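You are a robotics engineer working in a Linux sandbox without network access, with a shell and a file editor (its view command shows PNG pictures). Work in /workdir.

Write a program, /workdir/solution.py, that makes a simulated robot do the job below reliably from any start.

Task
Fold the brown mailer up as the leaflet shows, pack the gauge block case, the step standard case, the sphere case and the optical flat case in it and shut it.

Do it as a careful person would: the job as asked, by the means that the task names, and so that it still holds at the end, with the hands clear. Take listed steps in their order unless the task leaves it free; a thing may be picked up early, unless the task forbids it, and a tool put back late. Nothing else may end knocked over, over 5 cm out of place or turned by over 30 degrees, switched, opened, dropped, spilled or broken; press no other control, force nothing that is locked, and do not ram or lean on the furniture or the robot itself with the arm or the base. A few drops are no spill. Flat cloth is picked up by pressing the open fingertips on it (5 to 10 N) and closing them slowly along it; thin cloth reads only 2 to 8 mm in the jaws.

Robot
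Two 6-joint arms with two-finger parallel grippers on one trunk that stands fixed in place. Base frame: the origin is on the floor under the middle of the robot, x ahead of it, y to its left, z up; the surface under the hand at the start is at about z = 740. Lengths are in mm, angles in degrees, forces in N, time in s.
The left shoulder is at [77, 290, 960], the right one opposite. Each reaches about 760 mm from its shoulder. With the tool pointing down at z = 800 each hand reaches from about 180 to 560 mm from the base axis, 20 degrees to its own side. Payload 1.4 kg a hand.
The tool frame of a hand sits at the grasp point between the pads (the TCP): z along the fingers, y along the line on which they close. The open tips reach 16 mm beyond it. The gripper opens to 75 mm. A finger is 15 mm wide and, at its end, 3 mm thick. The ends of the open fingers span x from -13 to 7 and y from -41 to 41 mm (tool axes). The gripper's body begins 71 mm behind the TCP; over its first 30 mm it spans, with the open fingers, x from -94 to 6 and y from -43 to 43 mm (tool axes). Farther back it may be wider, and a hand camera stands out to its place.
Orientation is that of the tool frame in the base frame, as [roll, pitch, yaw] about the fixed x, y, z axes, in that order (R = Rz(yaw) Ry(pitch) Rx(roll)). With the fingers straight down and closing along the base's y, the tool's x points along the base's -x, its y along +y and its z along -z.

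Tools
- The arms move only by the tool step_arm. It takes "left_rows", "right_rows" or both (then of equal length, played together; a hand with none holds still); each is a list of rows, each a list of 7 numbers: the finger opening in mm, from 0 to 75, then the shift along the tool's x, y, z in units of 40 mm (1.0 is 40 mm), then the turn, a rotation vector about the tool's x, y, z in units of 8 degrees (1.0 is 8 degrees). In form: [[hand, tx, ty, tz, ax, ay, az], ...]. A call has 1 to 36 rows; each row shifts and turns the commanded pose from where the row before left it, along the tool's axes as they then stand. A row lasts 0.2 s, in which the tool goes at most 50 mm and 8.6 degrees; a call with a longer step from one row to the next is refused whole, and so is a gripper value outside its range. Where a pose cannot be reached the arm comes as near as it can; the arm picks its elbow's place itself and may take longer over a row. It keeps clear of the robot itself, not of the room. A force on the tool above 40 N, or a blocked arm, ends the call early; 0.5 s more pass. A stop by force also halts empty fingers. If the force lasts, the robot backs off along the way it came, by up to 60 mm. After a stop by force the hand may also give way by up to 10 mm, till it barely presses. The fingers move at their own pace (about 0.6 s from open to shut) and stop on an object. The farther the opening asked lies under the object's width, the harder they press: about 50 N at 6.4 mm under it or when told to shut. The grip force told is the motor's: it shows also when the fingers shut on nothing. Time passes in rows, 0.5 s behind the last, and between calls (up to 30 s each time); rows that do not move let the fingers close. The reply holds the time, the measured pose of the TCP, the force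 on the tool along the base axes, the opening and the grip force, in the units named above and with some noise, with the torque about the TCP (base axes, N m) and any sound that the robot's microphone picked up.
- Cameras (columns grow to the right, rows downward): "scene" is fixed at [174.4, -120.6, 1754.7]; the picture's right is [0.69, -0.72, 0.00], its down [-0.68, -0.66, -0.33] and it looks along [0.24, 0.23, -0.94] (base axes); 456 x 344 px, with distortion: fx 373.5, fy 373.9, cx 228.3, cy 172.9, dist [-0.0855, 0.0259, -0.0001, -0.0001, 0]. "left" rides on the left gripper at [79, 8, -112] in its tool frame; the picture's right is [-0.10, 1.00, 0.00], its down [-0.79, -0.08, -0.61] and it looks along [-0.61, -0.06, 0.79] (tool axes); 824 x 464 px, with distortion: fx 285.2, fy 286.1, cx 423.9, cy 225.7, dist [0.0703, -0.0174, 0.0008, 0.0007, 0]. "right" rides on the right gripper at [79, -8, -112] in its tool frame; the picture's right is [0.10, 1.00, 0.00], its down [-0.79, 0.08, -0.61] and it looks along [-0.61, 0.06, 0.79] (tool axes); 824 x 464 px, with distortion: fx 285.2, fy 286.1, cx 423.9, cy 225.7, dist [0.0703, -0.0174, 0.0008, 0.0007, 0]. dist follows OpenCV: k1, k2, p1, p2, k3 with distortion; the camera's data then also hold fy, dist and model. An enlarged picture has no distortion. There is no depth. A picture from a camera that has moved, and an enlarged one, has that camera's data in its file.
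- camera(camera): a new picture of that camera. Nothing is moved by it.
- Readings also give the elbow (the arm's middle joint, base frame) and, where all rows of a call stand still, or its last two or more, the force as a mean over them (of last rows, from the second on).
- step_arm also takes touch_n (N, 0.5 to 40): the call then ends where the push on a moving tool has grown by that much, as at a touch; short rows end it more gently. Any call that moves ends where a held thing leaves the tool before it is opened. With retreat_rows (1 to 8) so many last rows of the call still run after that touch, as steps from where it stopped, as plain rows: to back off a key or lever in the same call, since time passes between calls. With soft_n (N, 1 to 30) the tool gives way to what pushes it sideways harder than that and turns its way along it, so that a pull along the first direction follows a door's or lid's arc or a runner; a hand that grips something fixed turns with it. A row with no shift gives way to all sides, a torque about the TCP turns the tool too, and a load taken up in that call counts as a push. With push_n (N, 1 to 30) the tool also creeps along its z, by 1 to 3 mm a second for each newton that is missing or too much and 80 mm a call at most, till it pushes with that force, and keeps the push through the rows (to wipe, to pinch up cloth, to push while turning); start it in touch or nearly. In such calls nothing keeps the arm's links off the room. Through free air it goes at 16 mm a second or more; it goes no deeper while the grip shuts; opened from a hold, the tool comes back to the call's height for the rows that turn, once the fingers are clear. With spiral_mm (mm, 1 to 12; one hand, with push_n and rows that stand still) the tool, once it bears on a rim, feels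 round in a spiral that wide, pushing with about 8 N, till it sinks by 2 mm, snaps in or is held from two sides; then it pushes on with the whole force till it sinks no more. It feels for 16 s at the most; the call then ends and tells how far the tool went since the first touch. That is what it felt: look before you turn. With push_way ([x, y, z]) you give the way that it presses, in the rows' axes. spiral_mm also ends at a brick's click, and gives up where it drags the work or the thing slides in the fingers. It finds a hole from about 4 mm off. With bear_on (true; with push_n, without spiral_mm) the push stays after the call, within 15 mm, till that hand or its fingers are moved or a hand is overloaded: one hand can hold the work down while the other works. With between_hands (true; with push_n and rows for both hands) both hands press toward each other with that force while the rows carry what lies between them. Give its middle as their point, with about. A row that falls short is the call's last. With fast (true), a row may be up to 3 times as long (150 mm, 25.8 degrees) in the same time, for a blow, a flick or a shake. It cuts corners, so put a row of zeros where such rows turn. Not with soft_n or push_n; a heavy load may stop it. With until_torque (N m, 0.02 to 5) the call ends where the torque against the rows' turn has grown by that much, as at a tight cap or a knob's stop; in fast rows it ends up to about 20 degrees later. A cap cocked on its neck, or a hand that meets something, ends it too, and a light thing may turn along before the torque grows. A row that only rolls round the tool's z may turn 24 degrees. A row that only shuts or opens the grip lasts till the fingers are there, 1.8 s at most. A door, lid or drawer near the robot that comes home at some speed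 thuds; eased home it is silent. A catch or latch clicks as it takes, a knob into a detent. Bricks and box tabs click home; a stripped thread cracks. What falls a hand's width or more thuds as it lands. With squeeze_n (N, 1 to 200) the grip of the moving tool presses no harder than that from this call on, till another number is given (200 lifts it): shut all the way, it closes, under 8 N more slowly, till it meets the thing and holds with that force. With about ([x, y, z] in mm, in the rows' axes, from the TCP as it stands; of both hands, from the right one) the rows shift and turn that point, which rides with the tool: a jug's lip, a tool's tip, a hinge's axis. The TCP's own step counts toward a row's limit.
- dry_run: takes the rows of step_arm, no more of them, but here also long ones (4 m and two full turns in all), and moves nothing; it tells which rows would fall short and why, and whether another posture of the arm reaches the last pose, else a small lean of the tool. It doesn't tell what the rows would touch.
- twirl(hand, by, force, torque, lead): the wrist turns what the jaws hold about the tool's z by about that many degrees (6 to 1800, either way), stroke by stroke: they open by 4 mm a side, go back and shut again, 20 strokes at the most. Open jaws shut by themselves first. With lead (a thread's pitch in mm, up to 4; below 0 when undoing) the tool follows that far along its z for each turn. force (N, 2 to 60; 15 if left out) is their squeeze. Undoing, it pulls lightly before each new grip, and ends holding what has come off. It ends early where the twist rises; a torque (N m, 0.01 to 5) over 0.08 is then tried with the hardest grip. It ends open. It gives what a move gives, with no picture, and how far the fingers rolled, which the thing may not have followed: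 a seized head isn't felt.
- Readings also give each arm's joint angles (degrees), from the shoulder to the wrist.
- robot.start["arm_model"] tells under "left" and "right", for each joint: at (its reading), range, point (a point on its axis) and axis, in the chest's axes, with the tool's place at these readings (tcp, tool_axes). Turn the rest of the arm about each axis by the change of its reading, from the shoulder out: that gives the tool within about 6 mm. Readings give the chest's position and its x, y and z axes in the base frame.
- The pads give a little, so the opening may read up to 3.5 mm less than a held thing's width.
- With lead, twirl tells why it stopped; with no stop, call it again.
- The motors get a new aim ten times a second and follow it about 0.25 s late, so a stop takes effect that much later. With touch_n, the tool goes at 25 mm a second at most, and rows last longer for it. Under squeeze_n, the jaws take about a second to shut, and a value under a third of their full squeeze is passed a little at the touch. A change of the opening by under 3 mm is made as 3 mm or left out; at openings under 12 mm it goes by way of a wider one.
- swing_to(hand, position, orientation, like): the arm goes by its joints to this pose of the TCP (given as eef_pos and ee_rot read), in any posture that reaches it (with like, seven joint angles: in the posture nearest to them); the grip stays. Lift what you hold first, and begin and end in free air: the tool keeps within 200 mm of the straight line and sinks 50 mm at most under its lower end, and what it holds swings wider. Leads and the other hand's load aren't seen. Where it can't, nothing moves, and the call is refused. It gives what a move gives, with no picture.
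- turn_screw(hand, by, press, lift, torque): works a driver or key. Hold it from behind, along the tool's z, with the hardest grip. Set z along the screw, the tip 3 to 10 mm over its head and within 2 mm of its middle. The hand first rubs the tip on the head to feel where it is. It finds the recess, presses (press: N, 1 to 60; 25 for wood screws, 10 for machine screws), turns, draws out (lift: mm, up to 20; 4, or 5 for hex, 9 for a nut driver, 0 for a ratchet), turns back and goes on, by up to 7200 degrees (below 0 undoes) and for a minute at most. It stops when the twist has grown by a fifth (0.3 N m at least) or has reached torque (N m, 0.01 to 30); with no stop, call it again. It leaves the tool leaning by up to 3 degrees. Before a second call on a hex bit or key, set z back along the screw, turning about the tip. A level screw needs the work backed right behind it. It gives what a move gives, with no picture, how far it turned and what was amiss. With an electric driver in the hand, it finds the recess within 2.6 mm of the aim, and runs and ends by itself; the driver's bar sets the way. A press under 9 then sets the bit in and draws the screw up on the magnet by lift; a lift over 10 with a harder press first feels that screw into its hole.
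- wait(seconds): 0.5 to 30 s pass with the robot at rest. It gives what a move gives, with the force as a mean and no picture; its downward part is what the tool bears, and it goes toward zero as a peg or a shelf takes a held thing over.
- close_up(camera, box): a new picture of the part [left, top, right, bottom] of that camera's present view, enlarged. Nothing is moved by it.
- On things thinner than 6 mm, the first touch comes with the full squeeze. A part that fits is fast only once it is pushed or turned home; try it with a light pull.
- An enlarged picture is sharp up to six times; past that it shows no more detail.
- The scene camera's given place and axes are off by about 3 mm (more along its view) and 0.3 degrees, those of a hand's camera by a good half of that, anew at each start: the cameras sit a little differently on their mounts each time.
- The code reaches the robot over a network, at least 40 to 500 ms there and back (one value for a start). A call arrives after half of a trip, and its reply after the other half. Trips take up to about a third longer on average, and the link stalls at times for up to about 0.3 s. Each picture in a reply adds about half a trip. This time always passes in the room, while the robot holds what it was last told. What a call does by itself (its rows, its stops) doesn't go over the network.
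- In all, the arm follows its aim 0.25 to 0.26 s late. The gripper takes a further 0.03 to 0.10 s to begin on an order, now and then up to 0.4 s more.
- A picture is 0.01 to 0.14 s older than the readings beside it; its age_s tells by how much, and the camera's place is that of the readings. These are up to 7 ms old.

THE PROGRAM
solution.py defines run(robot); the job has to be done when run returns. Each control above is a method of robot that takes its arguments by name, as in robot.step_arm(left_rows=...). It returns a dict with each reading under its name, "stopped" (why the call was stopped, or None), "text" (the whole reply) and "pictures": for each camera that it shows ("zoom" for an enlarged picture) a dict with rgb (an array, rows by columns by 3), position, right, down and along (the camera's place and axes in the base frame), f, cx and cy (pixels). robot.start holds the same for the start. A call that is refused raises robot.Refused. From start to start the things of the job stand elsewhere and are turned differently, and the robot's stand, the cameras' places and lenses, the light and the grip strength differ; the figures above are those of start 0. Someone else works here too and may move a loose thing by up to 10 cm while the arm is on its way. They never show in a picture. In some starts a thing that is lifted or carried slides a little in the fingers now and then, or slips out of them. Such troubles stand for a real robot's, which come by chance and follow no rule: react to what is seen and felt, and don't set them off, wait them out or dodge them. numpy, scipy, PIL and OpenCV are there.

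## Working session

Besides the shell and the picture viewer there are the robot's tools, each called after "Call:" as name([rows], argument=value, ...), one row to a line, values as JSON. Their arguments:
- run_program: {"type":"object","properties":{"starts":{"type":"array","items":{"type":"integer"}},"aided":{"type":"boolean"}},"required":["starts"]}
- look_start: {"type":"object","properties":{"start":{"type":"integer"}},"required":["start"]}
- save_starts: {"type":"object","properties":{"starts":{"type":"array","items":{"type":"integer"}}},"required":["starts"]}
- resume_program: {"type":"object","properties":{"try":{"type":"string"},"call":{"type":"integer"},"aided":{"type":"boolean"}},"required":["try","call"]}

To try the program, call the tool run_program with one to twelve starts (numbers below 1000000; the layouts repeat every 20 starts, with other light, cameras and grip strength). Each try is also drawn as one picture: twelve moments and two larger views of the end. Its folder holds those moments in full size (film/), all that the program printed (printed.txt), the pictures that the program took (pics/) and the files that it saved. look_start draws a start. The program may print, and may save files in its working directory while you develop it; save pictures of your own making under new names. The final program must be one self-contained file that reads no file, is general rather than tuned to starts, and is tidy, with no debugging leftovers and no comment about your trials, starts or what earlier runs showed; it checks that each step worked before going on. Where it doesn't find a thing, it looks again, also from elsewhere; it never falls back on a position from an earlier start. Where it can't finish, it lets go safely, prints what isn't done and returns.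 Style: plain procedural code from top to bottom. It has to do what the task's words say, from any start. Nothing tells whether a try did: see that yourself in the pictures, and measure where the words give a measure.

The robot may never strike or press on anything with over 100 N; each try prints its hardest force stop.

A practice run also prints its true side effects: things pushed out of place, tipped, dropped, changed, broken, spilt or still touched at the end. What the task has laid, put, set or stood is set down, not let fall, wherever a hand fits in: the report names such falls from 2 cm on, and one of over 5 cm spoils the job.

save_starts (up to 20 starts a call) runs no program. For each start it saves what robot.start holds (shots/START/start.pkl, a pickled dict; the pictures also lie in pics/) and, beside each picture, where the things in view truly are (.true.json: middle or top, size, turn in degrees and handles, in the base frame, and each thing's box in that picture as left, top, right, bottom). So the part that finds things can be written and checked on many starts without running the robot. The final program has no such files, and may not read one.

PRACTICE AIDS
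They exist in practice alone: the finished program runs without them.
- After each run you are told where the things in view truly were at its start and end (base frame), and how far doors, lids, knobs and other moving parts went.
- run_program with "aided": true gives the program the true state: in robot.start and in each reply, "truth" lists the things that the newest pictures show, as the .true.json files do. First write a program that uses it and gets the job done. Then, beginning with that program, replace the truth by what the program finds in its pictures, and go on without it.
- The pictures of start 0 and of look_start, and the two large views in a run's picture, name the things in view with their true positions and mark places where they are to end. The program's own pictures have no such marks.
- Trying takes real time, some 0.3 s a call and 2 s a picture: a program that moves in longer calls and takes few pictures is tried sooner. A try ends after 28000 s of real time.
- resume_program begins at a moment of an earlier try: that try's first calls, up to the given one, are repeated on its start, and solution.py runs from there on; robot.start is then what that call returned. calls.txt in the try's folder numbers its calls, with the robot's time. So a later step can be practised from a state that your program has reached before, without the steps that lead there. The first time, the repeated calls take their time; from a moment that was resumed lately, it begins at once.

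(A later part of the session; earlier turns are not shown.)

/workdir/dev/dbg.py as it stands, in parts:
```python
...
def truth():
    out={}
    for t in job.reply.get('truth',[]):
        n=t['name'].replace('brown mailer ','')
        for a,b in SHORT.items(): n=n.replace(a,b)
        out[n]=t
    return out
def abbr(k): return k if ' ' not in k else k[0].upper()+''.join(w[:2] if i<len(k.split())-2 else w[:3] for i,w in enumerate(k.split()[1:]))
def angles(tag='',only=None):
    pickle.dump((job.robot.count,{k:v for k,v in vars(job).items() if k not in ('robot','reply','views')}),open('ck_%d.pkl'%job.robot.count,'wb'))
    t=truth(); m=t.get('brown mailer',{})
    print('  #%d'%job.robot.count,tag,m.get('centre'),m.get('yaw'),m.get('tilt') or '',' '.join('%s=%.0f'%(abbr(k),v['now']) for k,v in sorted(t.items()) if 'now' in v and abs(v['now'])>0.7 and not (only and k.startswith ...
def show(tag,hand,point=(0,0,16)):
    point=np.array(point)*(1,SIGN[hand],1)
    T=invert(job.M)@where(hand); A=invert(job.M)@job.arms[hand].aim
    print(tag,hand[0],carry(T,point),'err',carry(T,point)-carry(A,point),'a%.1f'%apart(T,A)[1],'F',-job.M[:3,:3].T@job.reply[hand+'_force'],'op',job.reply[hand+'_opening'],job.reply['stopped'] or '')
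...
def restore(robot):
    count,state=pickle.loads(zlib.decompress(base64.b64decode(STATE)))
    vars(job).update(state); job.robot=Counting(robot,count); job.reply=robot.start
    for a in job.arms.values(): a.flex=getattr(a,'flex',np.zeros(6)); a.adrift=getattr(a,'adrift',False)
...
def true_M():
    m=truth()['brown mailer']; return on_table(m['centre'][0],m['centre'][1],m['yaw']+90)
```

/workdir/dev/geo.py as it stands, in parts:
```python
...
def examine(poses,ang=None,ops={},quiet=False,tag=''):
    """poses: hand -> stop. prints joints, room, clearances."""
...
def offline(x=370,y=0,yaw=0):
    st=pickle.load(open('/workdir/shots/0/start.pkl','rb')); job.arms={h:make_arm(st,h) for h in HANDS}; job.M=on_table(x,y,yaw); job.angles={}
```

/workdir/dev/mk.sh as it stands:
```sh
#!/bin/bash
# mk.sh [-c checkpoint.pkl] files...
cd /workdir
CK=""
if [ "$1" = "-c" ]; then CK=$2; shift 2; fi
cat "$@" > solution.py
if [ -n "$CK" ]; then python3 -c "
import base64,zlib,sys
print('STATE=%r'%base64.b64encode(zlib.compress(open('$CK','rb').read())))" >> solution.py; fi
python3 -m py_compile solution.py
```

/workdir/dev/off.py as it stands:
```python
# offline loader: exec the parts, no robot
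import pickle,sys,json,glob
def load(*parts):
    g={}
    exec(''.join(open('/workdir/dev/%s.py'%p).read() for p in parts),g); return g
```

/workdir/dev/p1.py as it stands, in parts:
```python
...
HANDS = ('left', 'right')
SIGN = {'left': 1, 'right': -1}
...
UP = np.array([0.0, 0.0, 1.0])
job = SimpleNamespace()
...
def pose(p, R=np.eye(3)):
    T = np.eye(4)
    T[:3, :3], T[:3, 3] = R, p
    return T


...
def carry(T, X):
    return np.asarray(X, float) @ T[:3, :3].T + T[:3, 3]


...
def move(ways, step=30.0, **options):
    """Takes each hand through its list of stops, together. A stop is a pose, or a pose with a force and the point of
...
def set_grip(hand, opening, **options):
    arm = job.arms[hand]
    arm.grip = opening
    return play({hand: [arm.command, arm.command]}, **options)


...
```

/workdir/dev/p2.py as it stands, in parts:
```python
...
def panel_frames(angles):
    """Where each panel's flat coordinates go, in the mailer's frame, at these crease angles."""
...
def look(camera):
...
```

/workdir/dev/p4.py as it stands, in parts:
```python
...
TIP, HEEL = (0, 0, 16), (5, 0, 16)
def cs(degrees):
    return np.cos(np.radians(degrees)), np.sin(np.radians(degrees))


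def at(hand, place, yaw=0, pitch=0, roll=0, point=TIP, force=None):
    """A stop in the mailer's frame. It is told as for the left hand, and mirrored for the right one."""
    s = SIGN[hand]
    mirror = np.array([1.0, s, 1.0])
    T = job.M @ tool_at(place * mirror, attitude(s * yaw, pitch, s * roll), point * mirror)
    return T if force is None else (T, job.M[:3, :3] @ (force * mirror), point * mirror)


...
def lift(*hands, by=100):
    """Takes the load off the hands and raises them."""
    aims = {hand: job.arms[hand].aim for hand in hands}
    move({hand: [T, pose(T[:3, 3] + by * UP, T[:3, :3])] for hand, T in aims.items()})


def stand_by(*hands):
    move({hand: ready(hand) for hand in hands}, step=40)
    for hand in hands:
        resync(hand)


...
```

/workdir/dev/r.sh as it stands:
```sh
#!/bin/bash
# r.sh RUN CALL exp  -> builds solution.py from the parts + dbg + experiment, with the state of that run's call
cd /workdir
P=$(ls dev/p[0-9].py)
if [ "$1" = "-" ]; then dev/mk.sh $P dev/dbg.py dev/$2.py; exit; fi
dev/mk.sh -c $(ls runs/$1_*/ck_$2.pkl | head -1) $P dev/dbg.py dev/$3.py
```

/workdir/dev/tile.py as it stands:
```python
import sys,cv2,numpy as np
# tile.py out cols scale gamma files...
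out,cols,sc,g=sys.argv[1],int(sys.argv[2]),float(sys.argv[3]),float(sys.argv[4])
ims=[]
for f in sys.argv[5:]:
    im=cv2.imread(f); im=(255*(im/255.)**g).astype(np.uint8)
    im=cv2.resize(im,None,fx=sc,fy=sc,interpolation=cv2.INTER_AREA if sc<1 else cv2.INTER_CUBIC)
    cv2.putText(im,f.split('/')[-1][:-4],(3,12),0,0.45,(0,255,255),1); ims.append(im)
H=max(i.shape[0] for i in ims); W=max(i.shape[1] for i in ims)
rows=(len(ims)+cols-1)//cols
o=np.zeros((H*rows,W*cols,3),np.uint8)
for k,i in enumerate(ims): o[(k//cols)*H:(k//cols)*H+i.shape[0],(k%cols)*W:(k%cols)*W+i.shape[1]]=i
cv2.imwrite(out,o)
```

Call:
resume_program(try="054_start0", call=282, aided=true)

```text
start 0: the program ran to its end; ended at 657 s after 10 calls; force stops 0; side effects: cal box is still touched; picture: runs/056_start0/film.png
truly, at the start (base frame, mm): brown mailer middle [403.0, 18.0, 741.0], turned -92.0 degrees; gauge block case middle [297.0, 298.0, 750.0], turned -86.0 degrees; brown mailer inside top [407.0, 18.0, 743.0], turned -92.0 degrees; step standard case middle [411.0, 315.0, 749.0], turned 153.0 degrees; sphere case middle [566.0, -237.0, 752.0], turned 96.0 degrees; optical flat case middle [372.0, -298.0, 749.0], turned -82.0 degrees; brown mailer right front ear middle [317.0, -87.0, 741.0], turned to -0.0 degrees (shut 90.0, open 0.0); brown mailer right wall top middle [397.0, -132.0, 741.0], turned to 0.0 degrees (shut 90.0, open 0.0); brown mailer right inner wall middle [395.0, -163.0, 741.0], turned to 0.0 degrees (shut 90.0, open 0.0); brown mailer right outer wall middle [398.0, -99.0, 741.0], turned to -0.0 degrees (shut 90.0, open 0.0); brown mailer left front ear middle [326.0, 130.0, 741.0], turned to -0.0 degrees (shut 90.0, open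 0.0); brown mailer front wall middle [321.0, 22.0, 741.0], turned to 0.0 degrees (shut 90.0, open 0.0); brown mailer left outer wall middle [408.0, 136.0, 741.0], turned to -0.0 degrees (shut 90.0, open 0.0); brown mailer left wall top middle [410.0, 168.0, 741.0], turned to 0.0 degrees (shut 90.0, open 0.0); brown mailer left inner wall middle [411.0, 200.0, 741.0], turned to 0.0 degrees (shut 90.0, open 0.0); brown mailer right back ear middle [480.0, -94.0, 741.0], turned to 0.0 degrees (shut 90.0, open 0.0)
truly, at the end (base frame, mm): brown mailer middle [397.0, 0.0, 741.0], turned -88.0 degrees; gauge block case middle [297.0, 298.0, 750.0], turned -86.0 degrees; brown mailer inside top [401.0, 0.0, 743.0], turned -88.0 degrees; step standard case middle [411.0, 315.0, 749.0], turned 153.0 degrees; sphere case middle [566.0, -237.0, 752.0], turned 96.0 degrees; optical flat case middle [372.0, -298.0, 749.0], turned -82.0 degrees; brown mailer right inner wall middle [400.0, -82.0, 772.0], turned to 95.7 degrees (shut 90.0, open 0.0); brown mailer right front ear middle [369.0, -86.0, 770.0], turned to 89.5 degrees (shut 90.0, open 0.0); brown mailer right outer wall middle [400.0, -89.0, 771.0], turned to 89.6 degrees (shut 90.0, open 0.0); brown mailer front wall middle [343.0, -2.0, 770.0], turned to 88.1 degrees (shut 90.0, open 0.0); brown mailer right wall top middle [400.0, -85.0, 800.0], turned to 84.2 degrees (shut 90.0, open 0.0); brown mailer right back ear middle [431.0, -84.0, 770.0], turned to 89.5 degrees (shut 90.0, open 0.0); brown mailer left inner wall middle [393.0, 144.0, 793.0], turned to 12.0 degrees (shut 90.0, open 0.0); brown mailer back wall middle [452.0, 1.0, 771.0], turned to 88.0 degrees (shut 90.0, open 0.0); brown mailer left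 lid wing middle [453.0, 100.0, 852.0], turned to 1.2 degrees (shut 90.0, open 0.0); brown mailer left front ear middle [364.0, 84.0, 770.0], turned to 89.9 degrees (shut 90.0, open 0.0)
truly, parts that move: brown mailer right front ear turns from 90 (shut) to 0 (open) degrees: -0 at the start, -0 to 89.5 on the way, 89.5 at the end; brown mailer right wall top turns from 90 (shut) to 0 (open) degrees: 0 at the start, 0 to 84.3 on the way, 84.2 at the end; brown mailer right inner wall turns from 90 (shut) to 0 (open) degrees: 0 at the start, 0 to 96.1 on the way, 95.7 at the end; brown mailer right outer wall turns from 90 (shut) to 0 (open) degrees: -0 at the start, -0 to 89.6 on the way, 89.6 at the end; brown mailer left front ear turns from 90 (shut) to 0 (open) degrees: -0 at the start, -0 to 90 on the way, 89.9 at the end; brown mailer front wall turns from 90 (shut) to 0 (open) degrees: 0 at the start, 0 to 88.1 on the way, 88.1 at the end; brown mailer left outer wall turns from 90 (shut) to 0 (open) degrees: -0 at the start, -0.1 to 81.9 on the way, 1.9 at the end; brown mailer left wall top turns from 90 (shut) to 0 (open) degrees: 0 at the start, -0.1 to 107.2 on the way, 107.2 at the end
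 l [-23.1 141.1  83.5] err [-1.1  0.2 -1.3] a0.3 F [ 0.5 -1.1 -0.3] op 43.8 
  #283  [397.0, -1.0, 741.0] -88.0  back=88 front=88 Linn=28 Lout=28 Ltop=17
 l [-21.3 136.6  33.7] err [ 0.7  9.5 -6.7] a3.3 F [ 0.6 -1.3  0. ] op 43.8 
  #284  [397.0, -1.0, 741.0] -88.0  front=88 Lfrear=90 Linn=27 Lout=14 Ltop=16
 l [-21.3 132.6  37.2] err [ 0.7  5.5 -3.1] a2.0 F [ 1.6 -3.7 -0.7] op 2.6 
  #285  [397.0, -1.0, 741.0] -88.0  front=88 Lfrear=90 Linn=-1 Lout=40 Ltop=18
 l [-21.5  98.4  57.9] err [0.5 0.6 2.2] a0.4 F [ 1.5 -3.1  0.3] op 2.6 
  #286  [397.0, -1.0, 741.0] -88.0  front=88 Lfrear=90 Lout=82 Ltop=7
 l [-20.5 143.7  23.1] err [1.5 1.  1.8] a0.7 F [ 0.4 -0.  -2.8] op 3.3 
  #288  [397.0, -1.0, 741.0] -88.0  front=88 Lfrear=90 Lout=20 Ltop=80
 l [-20.6 146.4   7.1] err [1.4 0.9 3.1] a0.9 F [-1.2 -1.4 -6. ] op 2.2 
  #289  [397.0, 0.0, 741.0] -88.0  front=88 Lfrear=90 Lout=2 Ltop=107
  #290  [397.0, 0.0, 741.0] -88.0  front=88 Lfrear=90 Lout=2 Ltop=107
 l [-21.5 135.9 113.6] err [ 0.5  0.9 -1.4] a0.3 F [-0.6 -0.5  0.9] op 25.3 
  #291  [397.0, 0.0, 741.0] -88.0  back=88 front=88 Lfrear=90 Linn=12 Lwin=1
```

```bash
cd /workdir
cat > dev/e26.py <<'E'
def by_side(hand, v, w, roll, inward=0, down=0, finger=1, u=-18):
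    return at(hand, (u, v, w), 0, 26, roll, (4, finger * job.arms[hand].grip / 2, 16), (0, -inward, -down))
def run(robot):
    restore(robot); hand='left'; arm=job.arms[hand]
    def go(*stops, step=8, **options):
        move({hand: list(stops)}, step=step, **options); show('', hand, (4, arm.grip/2, 16)); angles(only=hand)
    arm.grip=25
    go(by_side(hand,145.5,6,15,0,0,0),by_side(hand,140,40,5,0,0,0),by_side(hand,135,115,0,0,0,0),step=15)
    arm.grip=55
    go(*[by_side(hand,*s,-1) for s in ((175,110,-30,0,0),(160,76,-40,0,0),(120,76,-40,1,0),(90,78,-40,1.5,.5))],step=15)
    for v,w,roll,arm.grip,inward,down in ((116,40,-40,50,2,.5),(100,46,-40,42,2.5,1),(89.7,46,-40,35,2.5,1),(89.7,37,-36,31,2.5,3),(89.7,28,-20,28,2.5,5),(89.7,16,0,25,2.5,5)):
        go(by_side(hand,v,w,roll,inward,down))
    arm.grip=0
    pinch = lambda down: [by_side(hand,84.8,17,0,0,down,0)] * 5
    go(*pinch(0), squeeze_n=10)
    go(*pinch(0), squeeze_n=40)
    for S,F in ((9,18),(14,26)):
        go(*pinch(0), squeeze_n=S)
        go(*pinch(F), squeeze_n=S)
        if 'heard' in job.reply: break
    go(*pinch(0), squeeze_n=200)
    set_grip(hand,30); angles('open')
E
dev/r.sh 056 290 e26
```

```text
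(no output)
```

Call:
resume_program(try="056_start0", call=290, aided=true)

```text
start 0: the program ran to its end; ended at 689 s after 16 calls; force stops 0; side effects: cal box is still touched; picture: runs/057_start0/film.png
truly, at the start (base frame, mm): brown mailer middle [403.0, 18.0, 741.0], turned -92.0 degrees; gauge block case middle [297.0, 298.0, 750.0], turned -86.0 degrees; brown mailer inside top [407.0, 18.0, 743.0], turned -92.0 degrees; step standard case middle [411.0, 315.0, 749.0], turned 153.0 degrees; sphere case middle [566.0, -237.0, 752.0], turned 96.0 degrees; optical flat case middle [372.0, -298.0, 749.0], turned -82.0 degrees; brown mailer right front ear middle [317.0, -87.0, 741.0], turned to -0.0 degrees (shut 90.0, open 0.0); brown mailer right wall top middle [397.0, -132.0, 741.0], turned to 0.0 degrees (shut 90.0, open 0.0); brown mailer right inner wall middle [395.0, -163.0, 741.0], turned to 0.0 degrees (shut 90.0, open 0.0); brown mailer right outer wall middle [398.0, -99.0, 741.0], turned to -0.0 degrees (shut 90.0, open 0.0); brown mailer left front ear middle [326.0, 130.0, 741.0], turned to -0.0 degrees (shut 90.0, open 0.0); brown mailer front wall middle [321.0, 22.0, 741.0], turned to 0.0 degrees (shut 90.0, open 0.0); brown mailer left outer wall middle [408.0, 136.0, 741.0], turned to -0.0 degrees (shut 90.0, open 0.0); brown mailer left wall top middle [410.0, 168.0, 741.0], turned to 0.0 degrees (shut 90.0, open 0.0); brown mailer left inner wall middle [411.0, 200.0, 741.0], turned to 0.0 degrees (shut 90.0, open 0.0); brown mailer right back ear middle [480.0, -94.0, 741.0], turned to 0.0 degrees (shut 90.0, open 0.0)
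truly, at the end (base frame, mm): brown mailer middle [398.0, 0.0, 741.0], turned -88.0 degrees; brown mailer inside top [402.0, 0.0, 743.0], turned -88.0 degrees; step standard case middle [411.0, 315.0, 749.0], turned 153.0 degrees; sphere case middle [566.0, -237.0, 752.0], turned 96.0 degrees; optical flat case middle [372.0, -298.0, 749.0], turned -82.0 degrees; brown mailer left front ear middle [364.0, 84.0, 770.0], turned to 89.5 degrees (shut 90.0, open 0.0); brown mailer left inner wall middle [395.0, 81.0, 772.0], turned to 96.5 degrees (shut 90.0, open 0.0); brown mailer left outer wall middle [395.0, 88.0, 771.0], turned to 89.5 degrees (shut 90.0, open 0.0); brown mailer left wall top middle [395.0, 85.0, 800.0], turned to 82.8 degrees (shut 90.0, open 0.0); brown mailer right inner wall middle [400.0, -82.0, 772.0], turned to 95.5 degrees (shut 90.0, open 0.0); brown mailer right front ear middle [370.0, -86.0, 770.0], turned to 89.5 degrees (shut 90.0, open 0.0); brown mailer left back ear middle [426.0, 86.0, 770.0], turned to 89.5 degrees (shut 90.0, open 0.0); brown mailer right outer wall middle [401.0, -89.0, 771.0], turned to 89.5 degrees (shut 90.0, open 0.0); brown mailer front wall middle [343.0, -2.0, 770.0], turned to 88.9 degrees (shut 90.0, open 0.0); brown mailer right wall top middle [401.0, -85.0, 800.0], turned to 84.1 degrees (shut 90.0, open 0.0); brown mailer right back ear middle [431.0, -84.0, 770.0], turned to 89.5 degrees (shut 90.0, open 0.0)
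truly, parts that move: brown mailer right front ear turns from 90 (shut) to 0 (open) degrees: -0 at the start, -0 to 89.5 on the way, 89.5 at the end; brown mailer right wall top turns from 90 (shut) to 0 (open) degrees: 0 at the start, 0 to 84.2 on the way, 84.1 at the end; brown mailer right inner wall turns from 90 (shut) to 0 (open) degrees: 0 at the start, 0 to 95.9 on the way, 95.5 at the end; brown mailer right outer wall turns from 90 (shut) to 0 (open) degrees: -0 at the start, -0 to 89.6 on the way, 89.5 at the end; brown mailer left front ear turns from 90 (shut) to 0 (open) degrees: -0 at the start, -0 to 90 on the way, 89.5 at the end; brown mailer front wall turns from 90 (shut) to 0 (open) degrees: 0 at the start, 0 to 88.9 on the way, 88.9 at the end; brown mailer left outer wall turns from 90 (shut) to 0 (open) degrees: -0 at the start, -0 to 90.4 on the way, 89.5 at the end; brown mailer left wall top turns from 90 (shut) to 0 (open) degrees: 0 at the start, 0 to 107.2 on the way, 82.8 at the end
 [397.0, 0.0, 741.0] -88.0  back=88 front=88 Lfrear=90 Linn=12 Lwin=1
 l [-20.9 129.3  43.2] err [-2.9 -2.8  0.6] a0.6 F [ 0.4 -1.  -1. ] op 55.2 
  #292  [397.0, 0.0, 741.0] -88.0  front=88 Lfrear=90 Linn=15 Lout=49 Ltop=80
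 l [-19.2 113.3  41.8] err [-1.2 -2.7  1.8] a0.7 F [ 0.7 -0.8  2.3] op 50.4 
  #293  [397.0, 0.0, 741.0] -88.0  front=88 Lfrear=90 Linn=15 Lout=62 Ltop=80
 l [-18.9  98.2  46. ] err [-0.9 -1.8  0. ] a0.2 F [ 1.8 -2.8 -1.3] op 42.5 
  #294  [397.0, 0.0, 741.0] -88.0  front=88 Lfrear=90 Linn=13 Lout=82 Ltop=67
 l [-18.2  91.3  45.9] err [-0.2  1.6 -0.1] a0.3 F [ 1.9 -4.1 -2.6] op 35.6 
  #295  [398.0, 0.0, 741.0] -88.0  front=88 Lbaear=90 Lfrear=90 Linn=12 Lout=90 Ltop=64
 l [-17.2  91.7  39.6] err [0.8 2.  2.6] a0.6 F [ 0.3 -3.5 -4.8] op 30.8 
  #296  [398.0, 0.0, 741.0] -88.0  front=88 Lbaear=90 Lfrear=90 Linn=15 Lout=90 Ltop=87
 l [-15.6  91.5  31.6] err [2.4 1.8 3.6] a0.9 F [-0.1 -2.8 -5.7] op 27.1 
  #297  [398.0, 0.0, 741.0] -88.0  front=88 Lbaear=90 Lfrear=90 Linn=40 Lout=90 Ltop=100
 l [-15.1  90.8  20.5] err [2.9 1.1 4.5] a0.9 F [ 0.7 -4.1 -7.6] op 25.3 
  #298  [398.0, 0.0, 741.0] -88.0  front=88 Lbaear=90 Lfrear=90 Linn=59 Lout=90 Ltop=99
 l [-12.9  81.9  20.6] err [ 5.1 -2.9  3.6] a1.7 F [ 0.4  0.1 -1.4] op 23.3 
  #299  [398.0, 0.0, 741.0] -88.0  front=88 Lbaear=89 Lfrear=89 Linn=62 Lout=89 Ltop=98
 l [-13.3  81.8  20.6] err [ 4.7 -3.   3.6] a1.7 F [ 1.8 -2.2 -4.3] op 20.5 
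  #300  [398.0, 0.0, 741.0] -88.0  front=88 Lbaear=90 Lfrear=90 Linn=77 Lout=90 Ltop=86
 l [-13.5  81.8  20.6] err [ 4.5 -3.   3.6] a1.6 F [ 0.1 -1.9 -2. ] op 20.7 
  #301  [398.0, 0.0, 741.0] -88.0  front=88 Lbaear=90 Lfrear=90 Linn=77 Lout=90 Ltop=87
 l [-13.9  82.5  21.8] err [ 4.1 -2.3  4.8] a1.6 F [  0.7  -1.4 -19.6] op 20.7 
  #302  [398.0, 0.0, 741.0] -88.0  front=88 Lbaear=89 Lfrear=90 Linn=77 Lout=89 Ltop=87
 l [-13.6  82.   20.5] err [ 4.4 -2.8  3.5] a1.6 F [ 0.9 -0.7 -0.9] op 20.5 
  #303  [398.0, 0.0, 741.0] -88.0  front=88 Lbaear=89 Lfrear=90 Linn=77 Lout=89 Ltop=88
 l [-16.4  84.9  18.1] err [1.6 0.1 1.1] a0.7 F [  0.4  -0.6 -23.4] op 20.9 
  #304  [398.0, 0.0, 741.0] -88.0  front=88 Lbaear=89 Lfrear=90 Linn=77 Lout=89 Ltop=87
NOTE 305 heard : click, click
 l [-13.9  87.   16.4] err [ 4.1  2.2 -0.6] a1.0 F [ 0.1 -0.9  1.5] op 8.6 
  #305  [398.0, 0.0, 741.0] -88.0  front=89 Lbaear=90 Lfrear=90 Linn=98 Lout=90 Ltop=83
  #306 open [398.0, 0.0, 741.0] -88.0  front=89 Lbaear=90 Lfrear=90 Linn=96 Lout=90 Ltop=83 Rfrear=90 Rinn=96 Rout=90 Rtop=84
```

```bash
cd /workdir
cat > dev/e27.py <<'E'
def by_side(hand, v, w, roll, inward=0, down=0, finger=1, u=-18):
    return at(hand, (u, v, w), 0, 26, roll, (4, finger * job.arms[hand].grip / 2, 16), (0, -inward, -down))
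def run(robot):
    restore(robot); hand='left'; arm=job.arms[hand]
    def go(*stops, step=8, **options):
        move({hand: list(stops)}, step=step, **options); show('', hand, (4, arm.grip/2, 16)); angles(only=hand)
    go(by_side(hand,89.7,12,0,2.5,5))
    arm.grip=0
    pinch = lambda down: [by_side(hand,84.8,15,0,0,down,0)] * 4
    go(*pinch(0)[:2], *pinch(-7), squeeze_n=200)
    for S,F in ((200,0),(9,0),(9,18),(9,0)):
        go(*pinch(F), squeeze_n=S)
    set_grip(hand,30,squeeze_n=200); angles('open')
    lift('left'); lift('right'); stand_by(*HANDS); look('scene'); look('left'); angles('box')
E
dev/r.sh 057 298 e27
```

```text
(no output)
```

Call:
resume_program(try="057_start0", call=298, aided=true)

```text
start 0: the program ran to its end; ended at 692 s after 12 calls; force stops 0; side effects: none; picture: runs/058_start0/film.png
truly, at the start (base frame, mm): brown mailer middle [403.0, 18.0, 741.0], turned -92.0 degrees; gauge block case middle [297.0, 298.0, 750.0], turned -86.0 degrees; brown mailer inside top [407.0, 18.0, 743.0], turned -92.0 degrees; step standard case middle [411.0, 315.0, 749.0], turned 153.0 degrees; sphere case middle [566.0, -237.0, 752.0], turned 96.0 degrees; optical flat case middle [372.0, -298.0, 749.0], turned -82.0 degrees; brown mailer right front ear middle [317.0, -87.0, 741.0], turned to -0.0 degrees (shut 90.0, open 0.0); brown mailer right wall top middle [397.0, -132.0, 741.0], turned to 0.0 degrees (shut 90.0, open 0.0); brown mailer right inner wall middle [395.0, -163.0, 741.0], turned to 0.0 degrees (shut 90.0, open 0.0); brown mailer right outer wall middle [398.0, -99.0, 741.0], turned to -0.0 degrees (shut 90.0, open 0.0); brown mailer left front ear middle [326.0, 130.0, 741.0], turned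 to -0.0 degrees (shut 90.0, open 0.0); brown mailer front wall middle [321.0, 22.0, 741.0], turned to 0.0 degrees (shut 90.0, open 0.0); brown mailer left outer wall middle [408.0, 136.0, 741.0], turned to -0.0 degrees (shut 90.0, open 0.0); brown mailer left wall top middle [410.0, 168.0, 741.0], turned to 0.0 degrees (shut 90.0, open 0.0); brown mailer left inner wall middle [411.0, 200.0, 741.0], turned to 0.0 degrees (shut 90.0, open 0.0); brown mailer right back ear middle [480.0, -94.0, 741.0], turned to 0.0 degrees (shut 90.0, open 0.0)
truly, at the end (base frame, mm): brown mailer middle [398.0, 0.0, 741.0], turned -88.0 degrees; gauge block case middle [297.0, 298.0, 750.0], turned -86.0 degrees; brown mailer inside top [402.0, 0.0, 743.0], turned -88.0 degrees; sphere case middle [566.0, -237.0, 752.0], turned 96.0 degrees; brown mailer left lid wing middle [451.0, 100.0, 853.0], turned to 1.1 degrees (shut 90.0, open 0.0); brown mailer left wall top middle [396.0, 85.0, 800.0], turned to 81.4 degrees (shut 90.0, open 0.0); brown mailer right lid wing middle [457.0, -97.0, 853.0], turned to 0.5 degrees (shut 90.0, open 0.0); brown mailer right wall top middle [401.0, -85.0, 800.0], turned to 84.1 degrees (shut 90.0, open 0.0); brown mailer left outer wall middle [396.0, 88.0, 771.0], turned to 89.6 degrees (shut 90.0, open 0.0); brown mailer left inner wall middle [396.0, 81.0, 772.0], turned to 97.8 degrees (shut 90.0, open 0.0); brown mailer right outer wall middle [401.0, -89.0, 771.0], turned to 89.6 degrees (shut 90.0, open 0.0); brown mailer right inner wall middle [400.0, -82.0, 772.0], turned to 95.5 degrees (shut 90.0, open 0.0); brown mailer right back ear middle [431.0, -84.0, 769.0], turned to 89.5 degrees (shut 90.0, open 0.0); brown mailer lid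 middle [454.0, 1.0, 852.0], turned to -0.9 degrees (shut 90.0, open 0.0); brown mailer tuck flap middle [456.0, 2.0, 930.0], turned to 0.7 degrees (shut 90.0, open 0.0); brown mailer front wall middle [344.0, -2.0, 770.0], turned to 89.3 degrees (shut 90.0, open 0.0)
truly, parts that move: brown mailer right front ear turns from 90 (shut) to 0 (open) degrees: -0 at the start, -0 to 89.5 on the way, 89.5 at the end; brown mailer right wall top turns from 90 (shut) to 0 (open) degrees: 0 at the start, 0 to 84.2 on the way, 84.1 at the end; brown mailer right inner wall turns from 90 (shut) to 0 (open) degrees: 0 at the start, 0 to 95.7 on the way, 95.5 at the end; brown mailer right outer wall turns from 90 (shut) to 0 (open) degrees: -0 at the start, -0 to 89.6 on the way, 89.6 at the end; brown mailer left front ear turns from 90 (shut) to 0 (open) degrees: -0 at the start, -0 to 90 on the way, 89.5 at the end; brown mailer front wall turns from 90 (shut) to 0 (open) degrees: 0 at the start, 0 to 89.3 on the way, 89.3 at the end; brown mailer left outer wall turns from 90 (shut) to 0 (open) degrees: -0 at the start, -0 to 90.4 on the way, 89.6 at the end; brown mailer left wall top turns from 90 (shut) to 0 (open) degrees: 0 at the start, 0 to 107.2 on the way, 81.4 at the end
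 l [-15.   90.5  20. ] err [3.  0.8 8. ] a0.9 F [  1.9  -5.9 -10.1] op 25.3 
  #299  [398.0, 0.0, 741.0] -88.0  front=88 Lbaear=90 Lfrear=90 Linn=59 Lout=90 Ltop=99
 l [-13.7  86.5  20.1] err [4.3 1.7 5.1] a1.1 F [-0.3 -1.5  3.7] op 8.6 
  #300  [398.0, -1.0, 741.0] -88.0  front=87 Lbaear=90 Lfrear=90 Linn=108 Lout=90 Ltop=72
 l [-13.7  86.4  20.8] err [4.3 1.6 5.8] a1.1 F [ 0.2 -0.9 -2.1] op 8.6 
  #301  [398.0, 0.0, 741.0] -88.0  front=87 Lbaear=90 Lfrear=90 Linn=108 Lout=90 Ltop=72
 l [-13.7  86.5  20.7] err [4.3 1.7 5.7] a1.1 F [-0.5 -1.7 -1.5] op 9.0 
  #302  [398.0, 0.0, 741.0] -88.0  front=87 Lbaear=90 Lfrear=90 Linn=108 Lout=90 Ltop=72
NOTE 303 heard : click, click
 l [-12.9  88.   18.8] err [5.1 3.2 3.8] a1.3 F [ -0.3  -0.4 -16.8] op 9.2 
  #303  [398.0, 0.0, 741.0] -88.0  front=89 Lbaear=90 Lfrear=90 Linn=99 Lout=90 Ltop=81
 l [-13.3  86.8  17.5] err [4.7 2.  2.5] a1.3 F [ 0.5 -0.9 -1.3] op 9.2 
  #304  [398.0, 0.0, 741.0] -88.0  front=89 Lbaear=90 Lfrear=90 Linn=99 Lout=90 Ltop=81
  #305 open [398.0, 0.0, 741.0] -88.0  front=89 Lbaear=90 Lfrear=90 Linn=98 Lout=90 Ltop=81 Rfrear=90 Rinn=96 Rout=90 Rtop=84
  #310 box [398.0, 0.0, 741.0] -88.0  Lbaear=90 Lfrear=90 Linn=98 Lout=90 Ltop=81 Lwin=1 Rfrear=90 Rinn=96 Rout=90 Rtop=84
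```

```bash
cd /workdir
ls runs/058_*/pics | tail; python3 dev/tile.py /tmp/t.png 2 1 0.7 $(ls runs/058_*/pics/*.png | tail -2) pics/leaflet.png
```

```text
374_scene.json
374_scene.png
375_left.json
375_left.png
```

View /tmp/t.png

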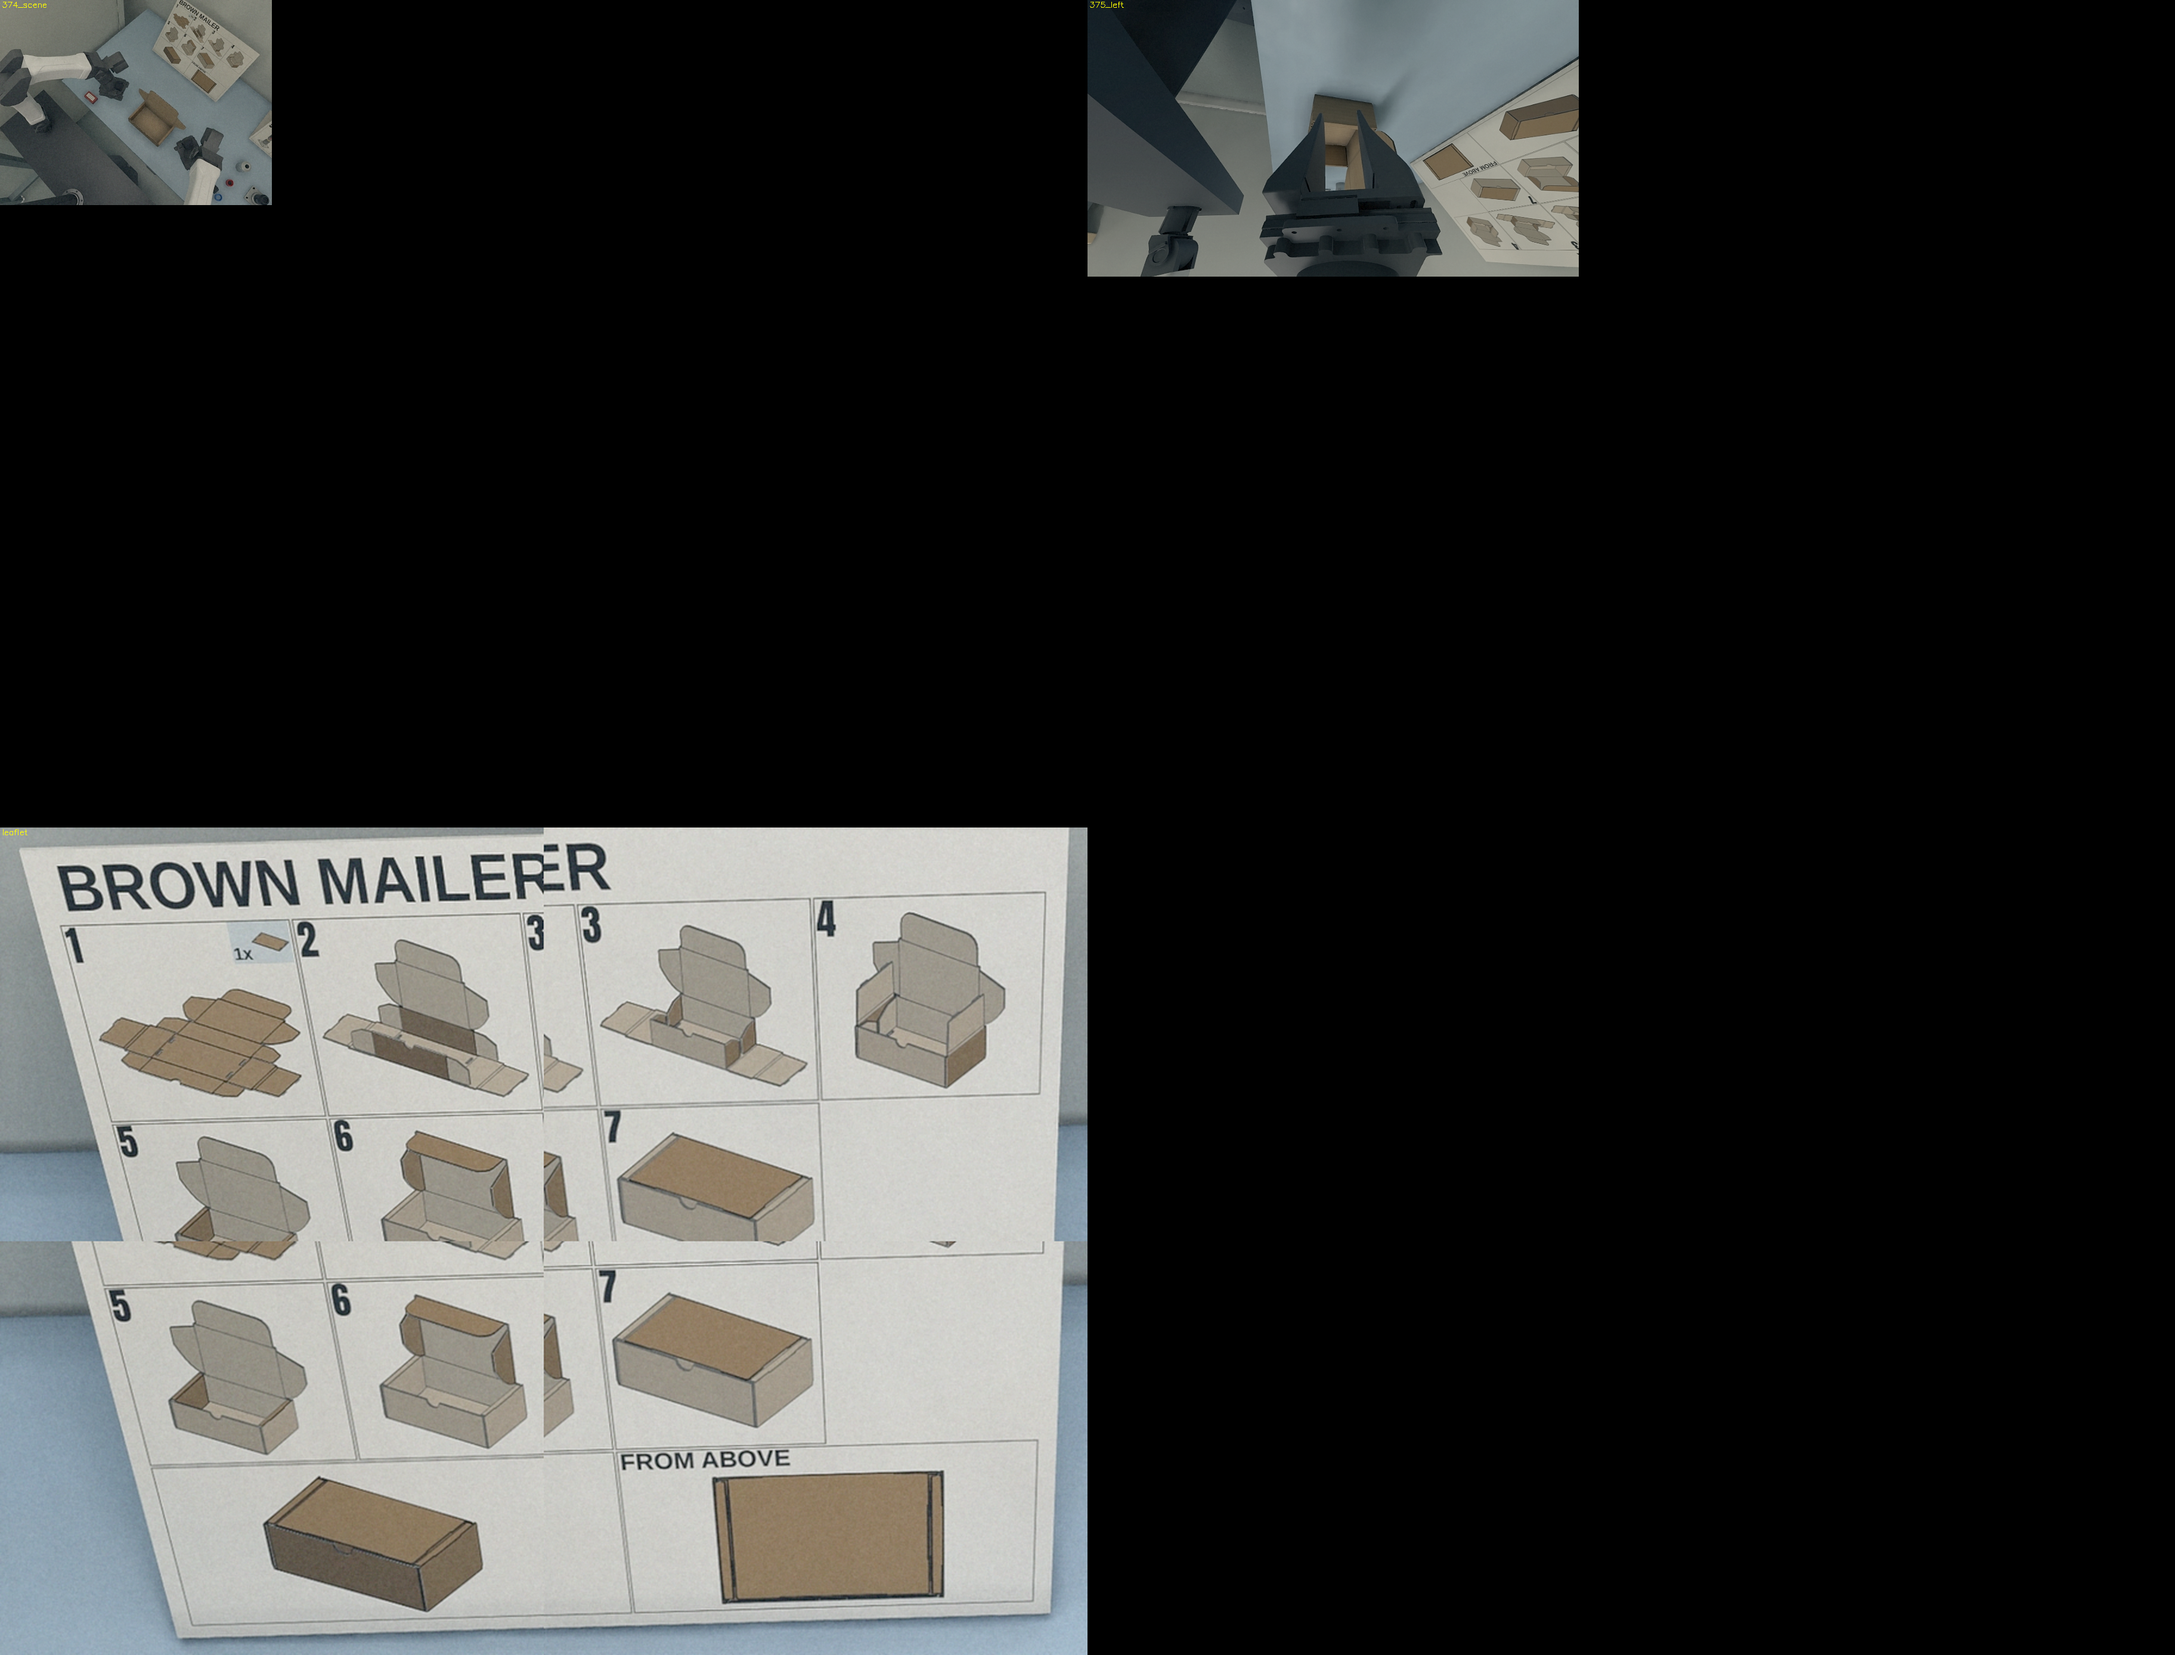

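```bash
cd /workdir; cat > dev/p6.py <<'E'


# ---------------------------------------------------------------- shutting

def grip_wall(hand):
    """Holds the box by one of its side walls."""
    spot = lambda w, force=None: at(hand, (-22, 85, w), 0, 35, -8, HEEL, force)
    job.arms[hand].grip = 36
    move({hand: [spot(130), spot(75), spot(42)]})
    set_grip(hand, 0)
    move({hand: spot(42, (0, 0, -12))}, step=12)


def behind_wing(hand, wing, push=True):
    """The stop at which the fingertips bear on the outer face of a wing of the lid."""
    frame = panel_frames({'back': 89, 'lid': 10 * cs(wing)[0] * push, 'left wing': wing})['left wing']
    yaw = np.interp(wing, (0, 45, 90, 155), (-110, -85, -65, -35))
    return at(hand, carry(frame, (158, 113, -3)), yaw, 57, 0, TIP, frame[:3, 2] * 2.5 if push else None)


def on_lid(hand, lid, tuck, panel, place, roll, finger, force=None, v=0):
    """The stop at which a fingertip is at a place of the lid or the tuck flap: the back finger (1) or the front one (-1)."""
    frame = panel_frames({'back': 89, 'lid': lid, 'tuck': tuck})[panel]
    return at(hand, carry(frame, (place[0], v, place[1])), -90, 35, roll, (3, finger * job.arms[hand].grip / 2, 16), force)
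E
cat > /tmp/g.py <<'E'
import sys; sys.path.insert(0,'/workdir/dev')
from off import *
globals().update(load('p1','p2','p4','p6','dbg','geo'))
offline(398,0,0)
box={'back':89,'front':89}
for s in ('left','right'):
    box.update({s+' front ear':90,s+' back ear':90,s+' outer':90,s+' top':84,s+' inner':96})
H=at('right',(-22,85,42),0,35,-8,HEEL,(0,0,-12))
for w in (-15,0,45,90,120,155):
    examine({'left':behind_wing('left',w),'right':H},{**box,'left wing':w,'lid':10*cs(w)[0]},{'right':9},tag=str(w))
box.update({'left wing':88,'right wing':88})
job.arms['left'].grip=0
for lid,tuck in ((0,0),(0,30),(0,60),(-10,80),(0,80)):
    T=on_lid('left',lid,tuck,'tuck',(250,1.5),lid+tuck,0,v=10)
    examine({'left':T,'right':H},{**box,'lid':lid,'tuck':tuck},{'right':9},tag=str((lid,tuck)))
    print(T[:3,1].round(2),T[:3,2].round(2))
E
python3 /tmp/g.py
```

```text
-15 l q[9, 53, 64, 80, 34, -110] room 5 off 11/5 tab 91 x 419 {'left wing': 0} | r q[37, 19, 131, -4, 104, 35] room 41 off 61/13 tab 54 x 182 {'right front ear': 1, 'right outer': 2, 'right top': 0, 'right inner': 0} | hands 999 cmd 999
0 l q[9, 51, 69, 78, 34, -111] room 7 off 11/5 tab 89 x 409 {'left wing': 2} | r q[37, 19, 131, -4, 104, 35] room 41 off 61/13 tab 54 x 182 {'right front ear': 1, 'right outer': 2, 'right top': 0, 'right inner': 0} | hands 999 cmd 999
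45 l q[10, 26, 114, 19, 35, -63] room 32 off 12/4 tab 87 x 366 {'left wing': 2} | r q[37, 19, 131, -4, 104, 35] room 41 off 61/13 tab 54 x 182 {'right front ear': 1, 'right outer': 2, 'right top': 0, 'right inner': 0} | hands 999 cmd 999
90 l q[18, 16, 132, -15, 52, -30] room 43 off 15/3 tab 90 x 320 {'left wing': 3} | r q[37, 19, 131, -4, 104, 35] room 41 off 61/13 tab 54 x 182 {'right front ear': 1, 'right outer': 2, 'right top': 0, 'right inner': 0} | hands 118 cmd 121
120 l q[25, 15, 136, -25, 68, -14] room 39 off 21/3 tab 92 x 292 {'left wing': 5} | r q[37, 19, 131, -4, 104, 35] room 41 off 61/13 tab 54 x 182 {'right front ear': 1, 'right outer': 2, 'right top': 0, 'right inner': 0} | hands 89 cmd 98
155 l q[33, 17, 133, -27, 88, -1] room 42 off 22/3 tab 92 x 279 {'left wing': 6} | r q[37, 19, 131, -4, 104, 35] room 41 off 61/13 tab 54 x 182 {'right front ear': 1, 'right outer': 2, 'right top': 0, 'right inner': 0} | hands 68 cmd 85
(0, 0) l q[29, 39, 60, 63, 59, -56] room 25 off 8/1 tab 207 x 407 {'tuck': -1} | r q[37, 19, 131, -4, 104, 35] room 41 off 61/13 tab 54 x 182 {'right front ear': 1, 'right outer': 2, 'right top': 0, 'right inner': 0, 'right wing': 6} | hands 70 cmd 106
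[1. 0. 0.] [ 0.  -0.6 -0.8]
(0, 30) l q[37, 13, 107, 16, 77, -57] room 61 off 8/1 tab 199 x 319 {'tuck': -1} | r q[37, 19, 131, -4, 104, 35] room 41 off 61/13 tab 54 x 182 {'right front ear': 1, 'right outer': 2, 'right top': 0, 'right inner': 0, 'right wing': 6} | hands 17 cmd 49
[0.9 0.  0.5] [ 0.4 -0.6 -0.7]
(0, 60) l q[46, 10, 138, -33, 96, -68] room 37 off 8/1 tab 170 x 239 {'tuck': -1} | r q[37, 19, 131, -4, 104, 35] room 41 off 61/13 tab 54 x 182 {'tuck': 11, 'right front ear': 1, 'right outer': 2, 'right top': 0, 'right inner': 0, 'right wing': 6} | hands 20 cmd 27
[0.5 0.  0.9] [ 0.7 -0.6 -0.4]
(-10, 80) l q[45, 18, 141, -54, 98, -75] room 34 off 8/1 tab 150 x 241 {'tuck': -1} | r q[37, 19, 131, -4, 104, 35] room 41 off 61/13 tab 54 x 182 {'right front ear': 1, 'right outer': 2, 'right top': 0, 'right inner': 0, 'right wing': 11} | hands 21 cmd 21
[0.3 0.  0.9] [ 0.8 -0.6 -0.3]
(0, 80) l q[49, 27, 148, -76, 104, -81] room 12 off 8/1 tab 134 x 213 {'tuck': -1} | r q[37, 19, 131, -4, 104, 35] room 41 off 61/13 tab 54 x 182 {'tuck': -1, 'right front ear': 1, 'right outer': 2, 'right top': 0, 'right inner': 0, 'right wing': 6} | hands 35 cmd 31
[0.2 0.  1. ] [ 0.8 -0.6 -0.1]
```

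```bash
cd /workdir; cat > dev/p6.py <<'E'


# ---------------------------------------------------------------- shutting

def grip_wall(hand):
    """Holds the box by one of its side walls."""
    spot = lambda w, force=None: at(hand, (-27, 85, w), 0, 35, -8, HEEL, force)
    job.arms[hand].grip = 36
    move({hand: [spot(130), spot(75), spot(42)]})
    set_grip(hand, 0)
    move({hand: spot(42, (0, 0, -12))}, step=12)


def let_go_wall(hand):
    move({hand: job.arms[hand].aim})
    set_grip(hand, 36)
    lift(hand)


def behind_wing(hand, wing, push=True):
    """The stop at which the fingertips bear on the outer face of a wing of the lid."""
    frame = panel_frames({'back': 89, 'lid': 10 * cs(wing)[0] * push, 'left wing': wing})['left wing']
    yaw = np.interp(wing, (0, 45, 90, 155), (-100, -85, -65, -35))
    return at(hand, carry(frame, (158, 113, -3)), yaw, 57, 0, TIP, frame[:3, 2] * 2.5 if push else None)


def fold_wing(hand):
    job.arms[hand].grip = 0
    first = behind_wing(hand, -25, False)
    side = job.M[:3, 1] * SIGN[hand]
    move({hand: [pose(first[:3, 3] + 60 * side + 30 * UP, first[:3, :3]), first]})
    for part in ((0, 22, 45), (67, 90), (110, 130, 150, 150)):
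        move({hand: [behind_wing(hand, wing) for wing in part]}, step=15); show('wing', hand); angles()
    job.robot.wait(seconds=10)
    move({hand: [behind_wing(hand, wing, wing > 120) for wing in (130, 110, 90, 60)]}, step=20)
    last = job.arms[hand].aim
    move({hand: pose(last[:3, 3] + 50 * side + 40 * UP, last[:3, :3])})


def on_lid(hand, lid, tuck, panel, place, roll, finger, force=None, v=0):
    """The stop at which a fingertip is at a place of the lid or the tuck flap: the back finger (1) or the front one (-1)."""
    frame = panel_frames({'back': 89, 'lid': lid, 'tuck': tuck})[panel]
    return at(hand, carry(frame, (place[0], v, place[1])), -90, 35, roll, (5, finger * job.arms[hand].grip / 2, 16), force)


def crease_tuck(hand):
    spot = lambda lid, tuck, along=245: on_lid(hand, lid, tuck, 'tuck', (along, 1.5), lid + tuck, 0, v=35)
    job.arms[hand].grip = 50
    move({hand: [spot(0, 0, 310), spot(0, 0)]})
    set_grip(hand, 0); show('pinch', hand); angles()
    move({hand: [spot(-tuck / 8, tuck) for tuck in (20, 40, 60, 80, 80)]}, step=12); show('tuck', hand); angles()
    job.robot.wait(seconds=3)
    move({hand: [spot(-tuck / 8, tuck) for tuck in (60, 45)]}, step=12)
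    set_grip(hand, 40)
    move({hand: spot(-5, 45, 300)}); angles()
E
cat > dev/e28.py <<'E'
def run(robot):
    restore(robot); job.M=true_M()
    grip_wall('right'); show('hold','right')
    fold_wing('left'); stand_by('left'); let_go_wall('right'); stand_by('right'); look('scene'); angles('wing')
    job.M=true_M()
    grip_wall('left'); show('hold','left')
    fold_wing('right'); stand_by('right'); angles('wing')
    crease_tuck('right'); stand_by('right'); let_go_wall('left'); stand_by('left'); look('scene'); angles('tuck')
E
cat >> dev/dbg.py <<'E'
_angles=angles
def angles(tag='',only=None):
    if not getattr(job,'lidonly',False): return _angles(tag,only)
    pickle.dump((job.robot.count,{k:v for k,v in vars(job).items() if k not in ('robot','reply','views')}),open('ck_%d.pkl'%job.robot.count,'wb'))
    t=truth(); m=t.get('brown mailer',{})
    print('  #%d'%job.robot.count,tag,m.get('centre'),m.get('yaw'),m.get('tilt') or '',' '.join('%s=%.0f'%(abbr(k),v['now']) for k,v in sorted(t.items()) if 'now' in v and k.split()[-1] in ('lid','tuck','wing')))
E
sed -i 's/restore(robot); job.M=true_M()$/restore(robot); job.M=true_M(); job.lidonly=True; look("scene")/' dev/e28.py
dev/r.sh 058 310 e28
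```

```text
(no output)
```

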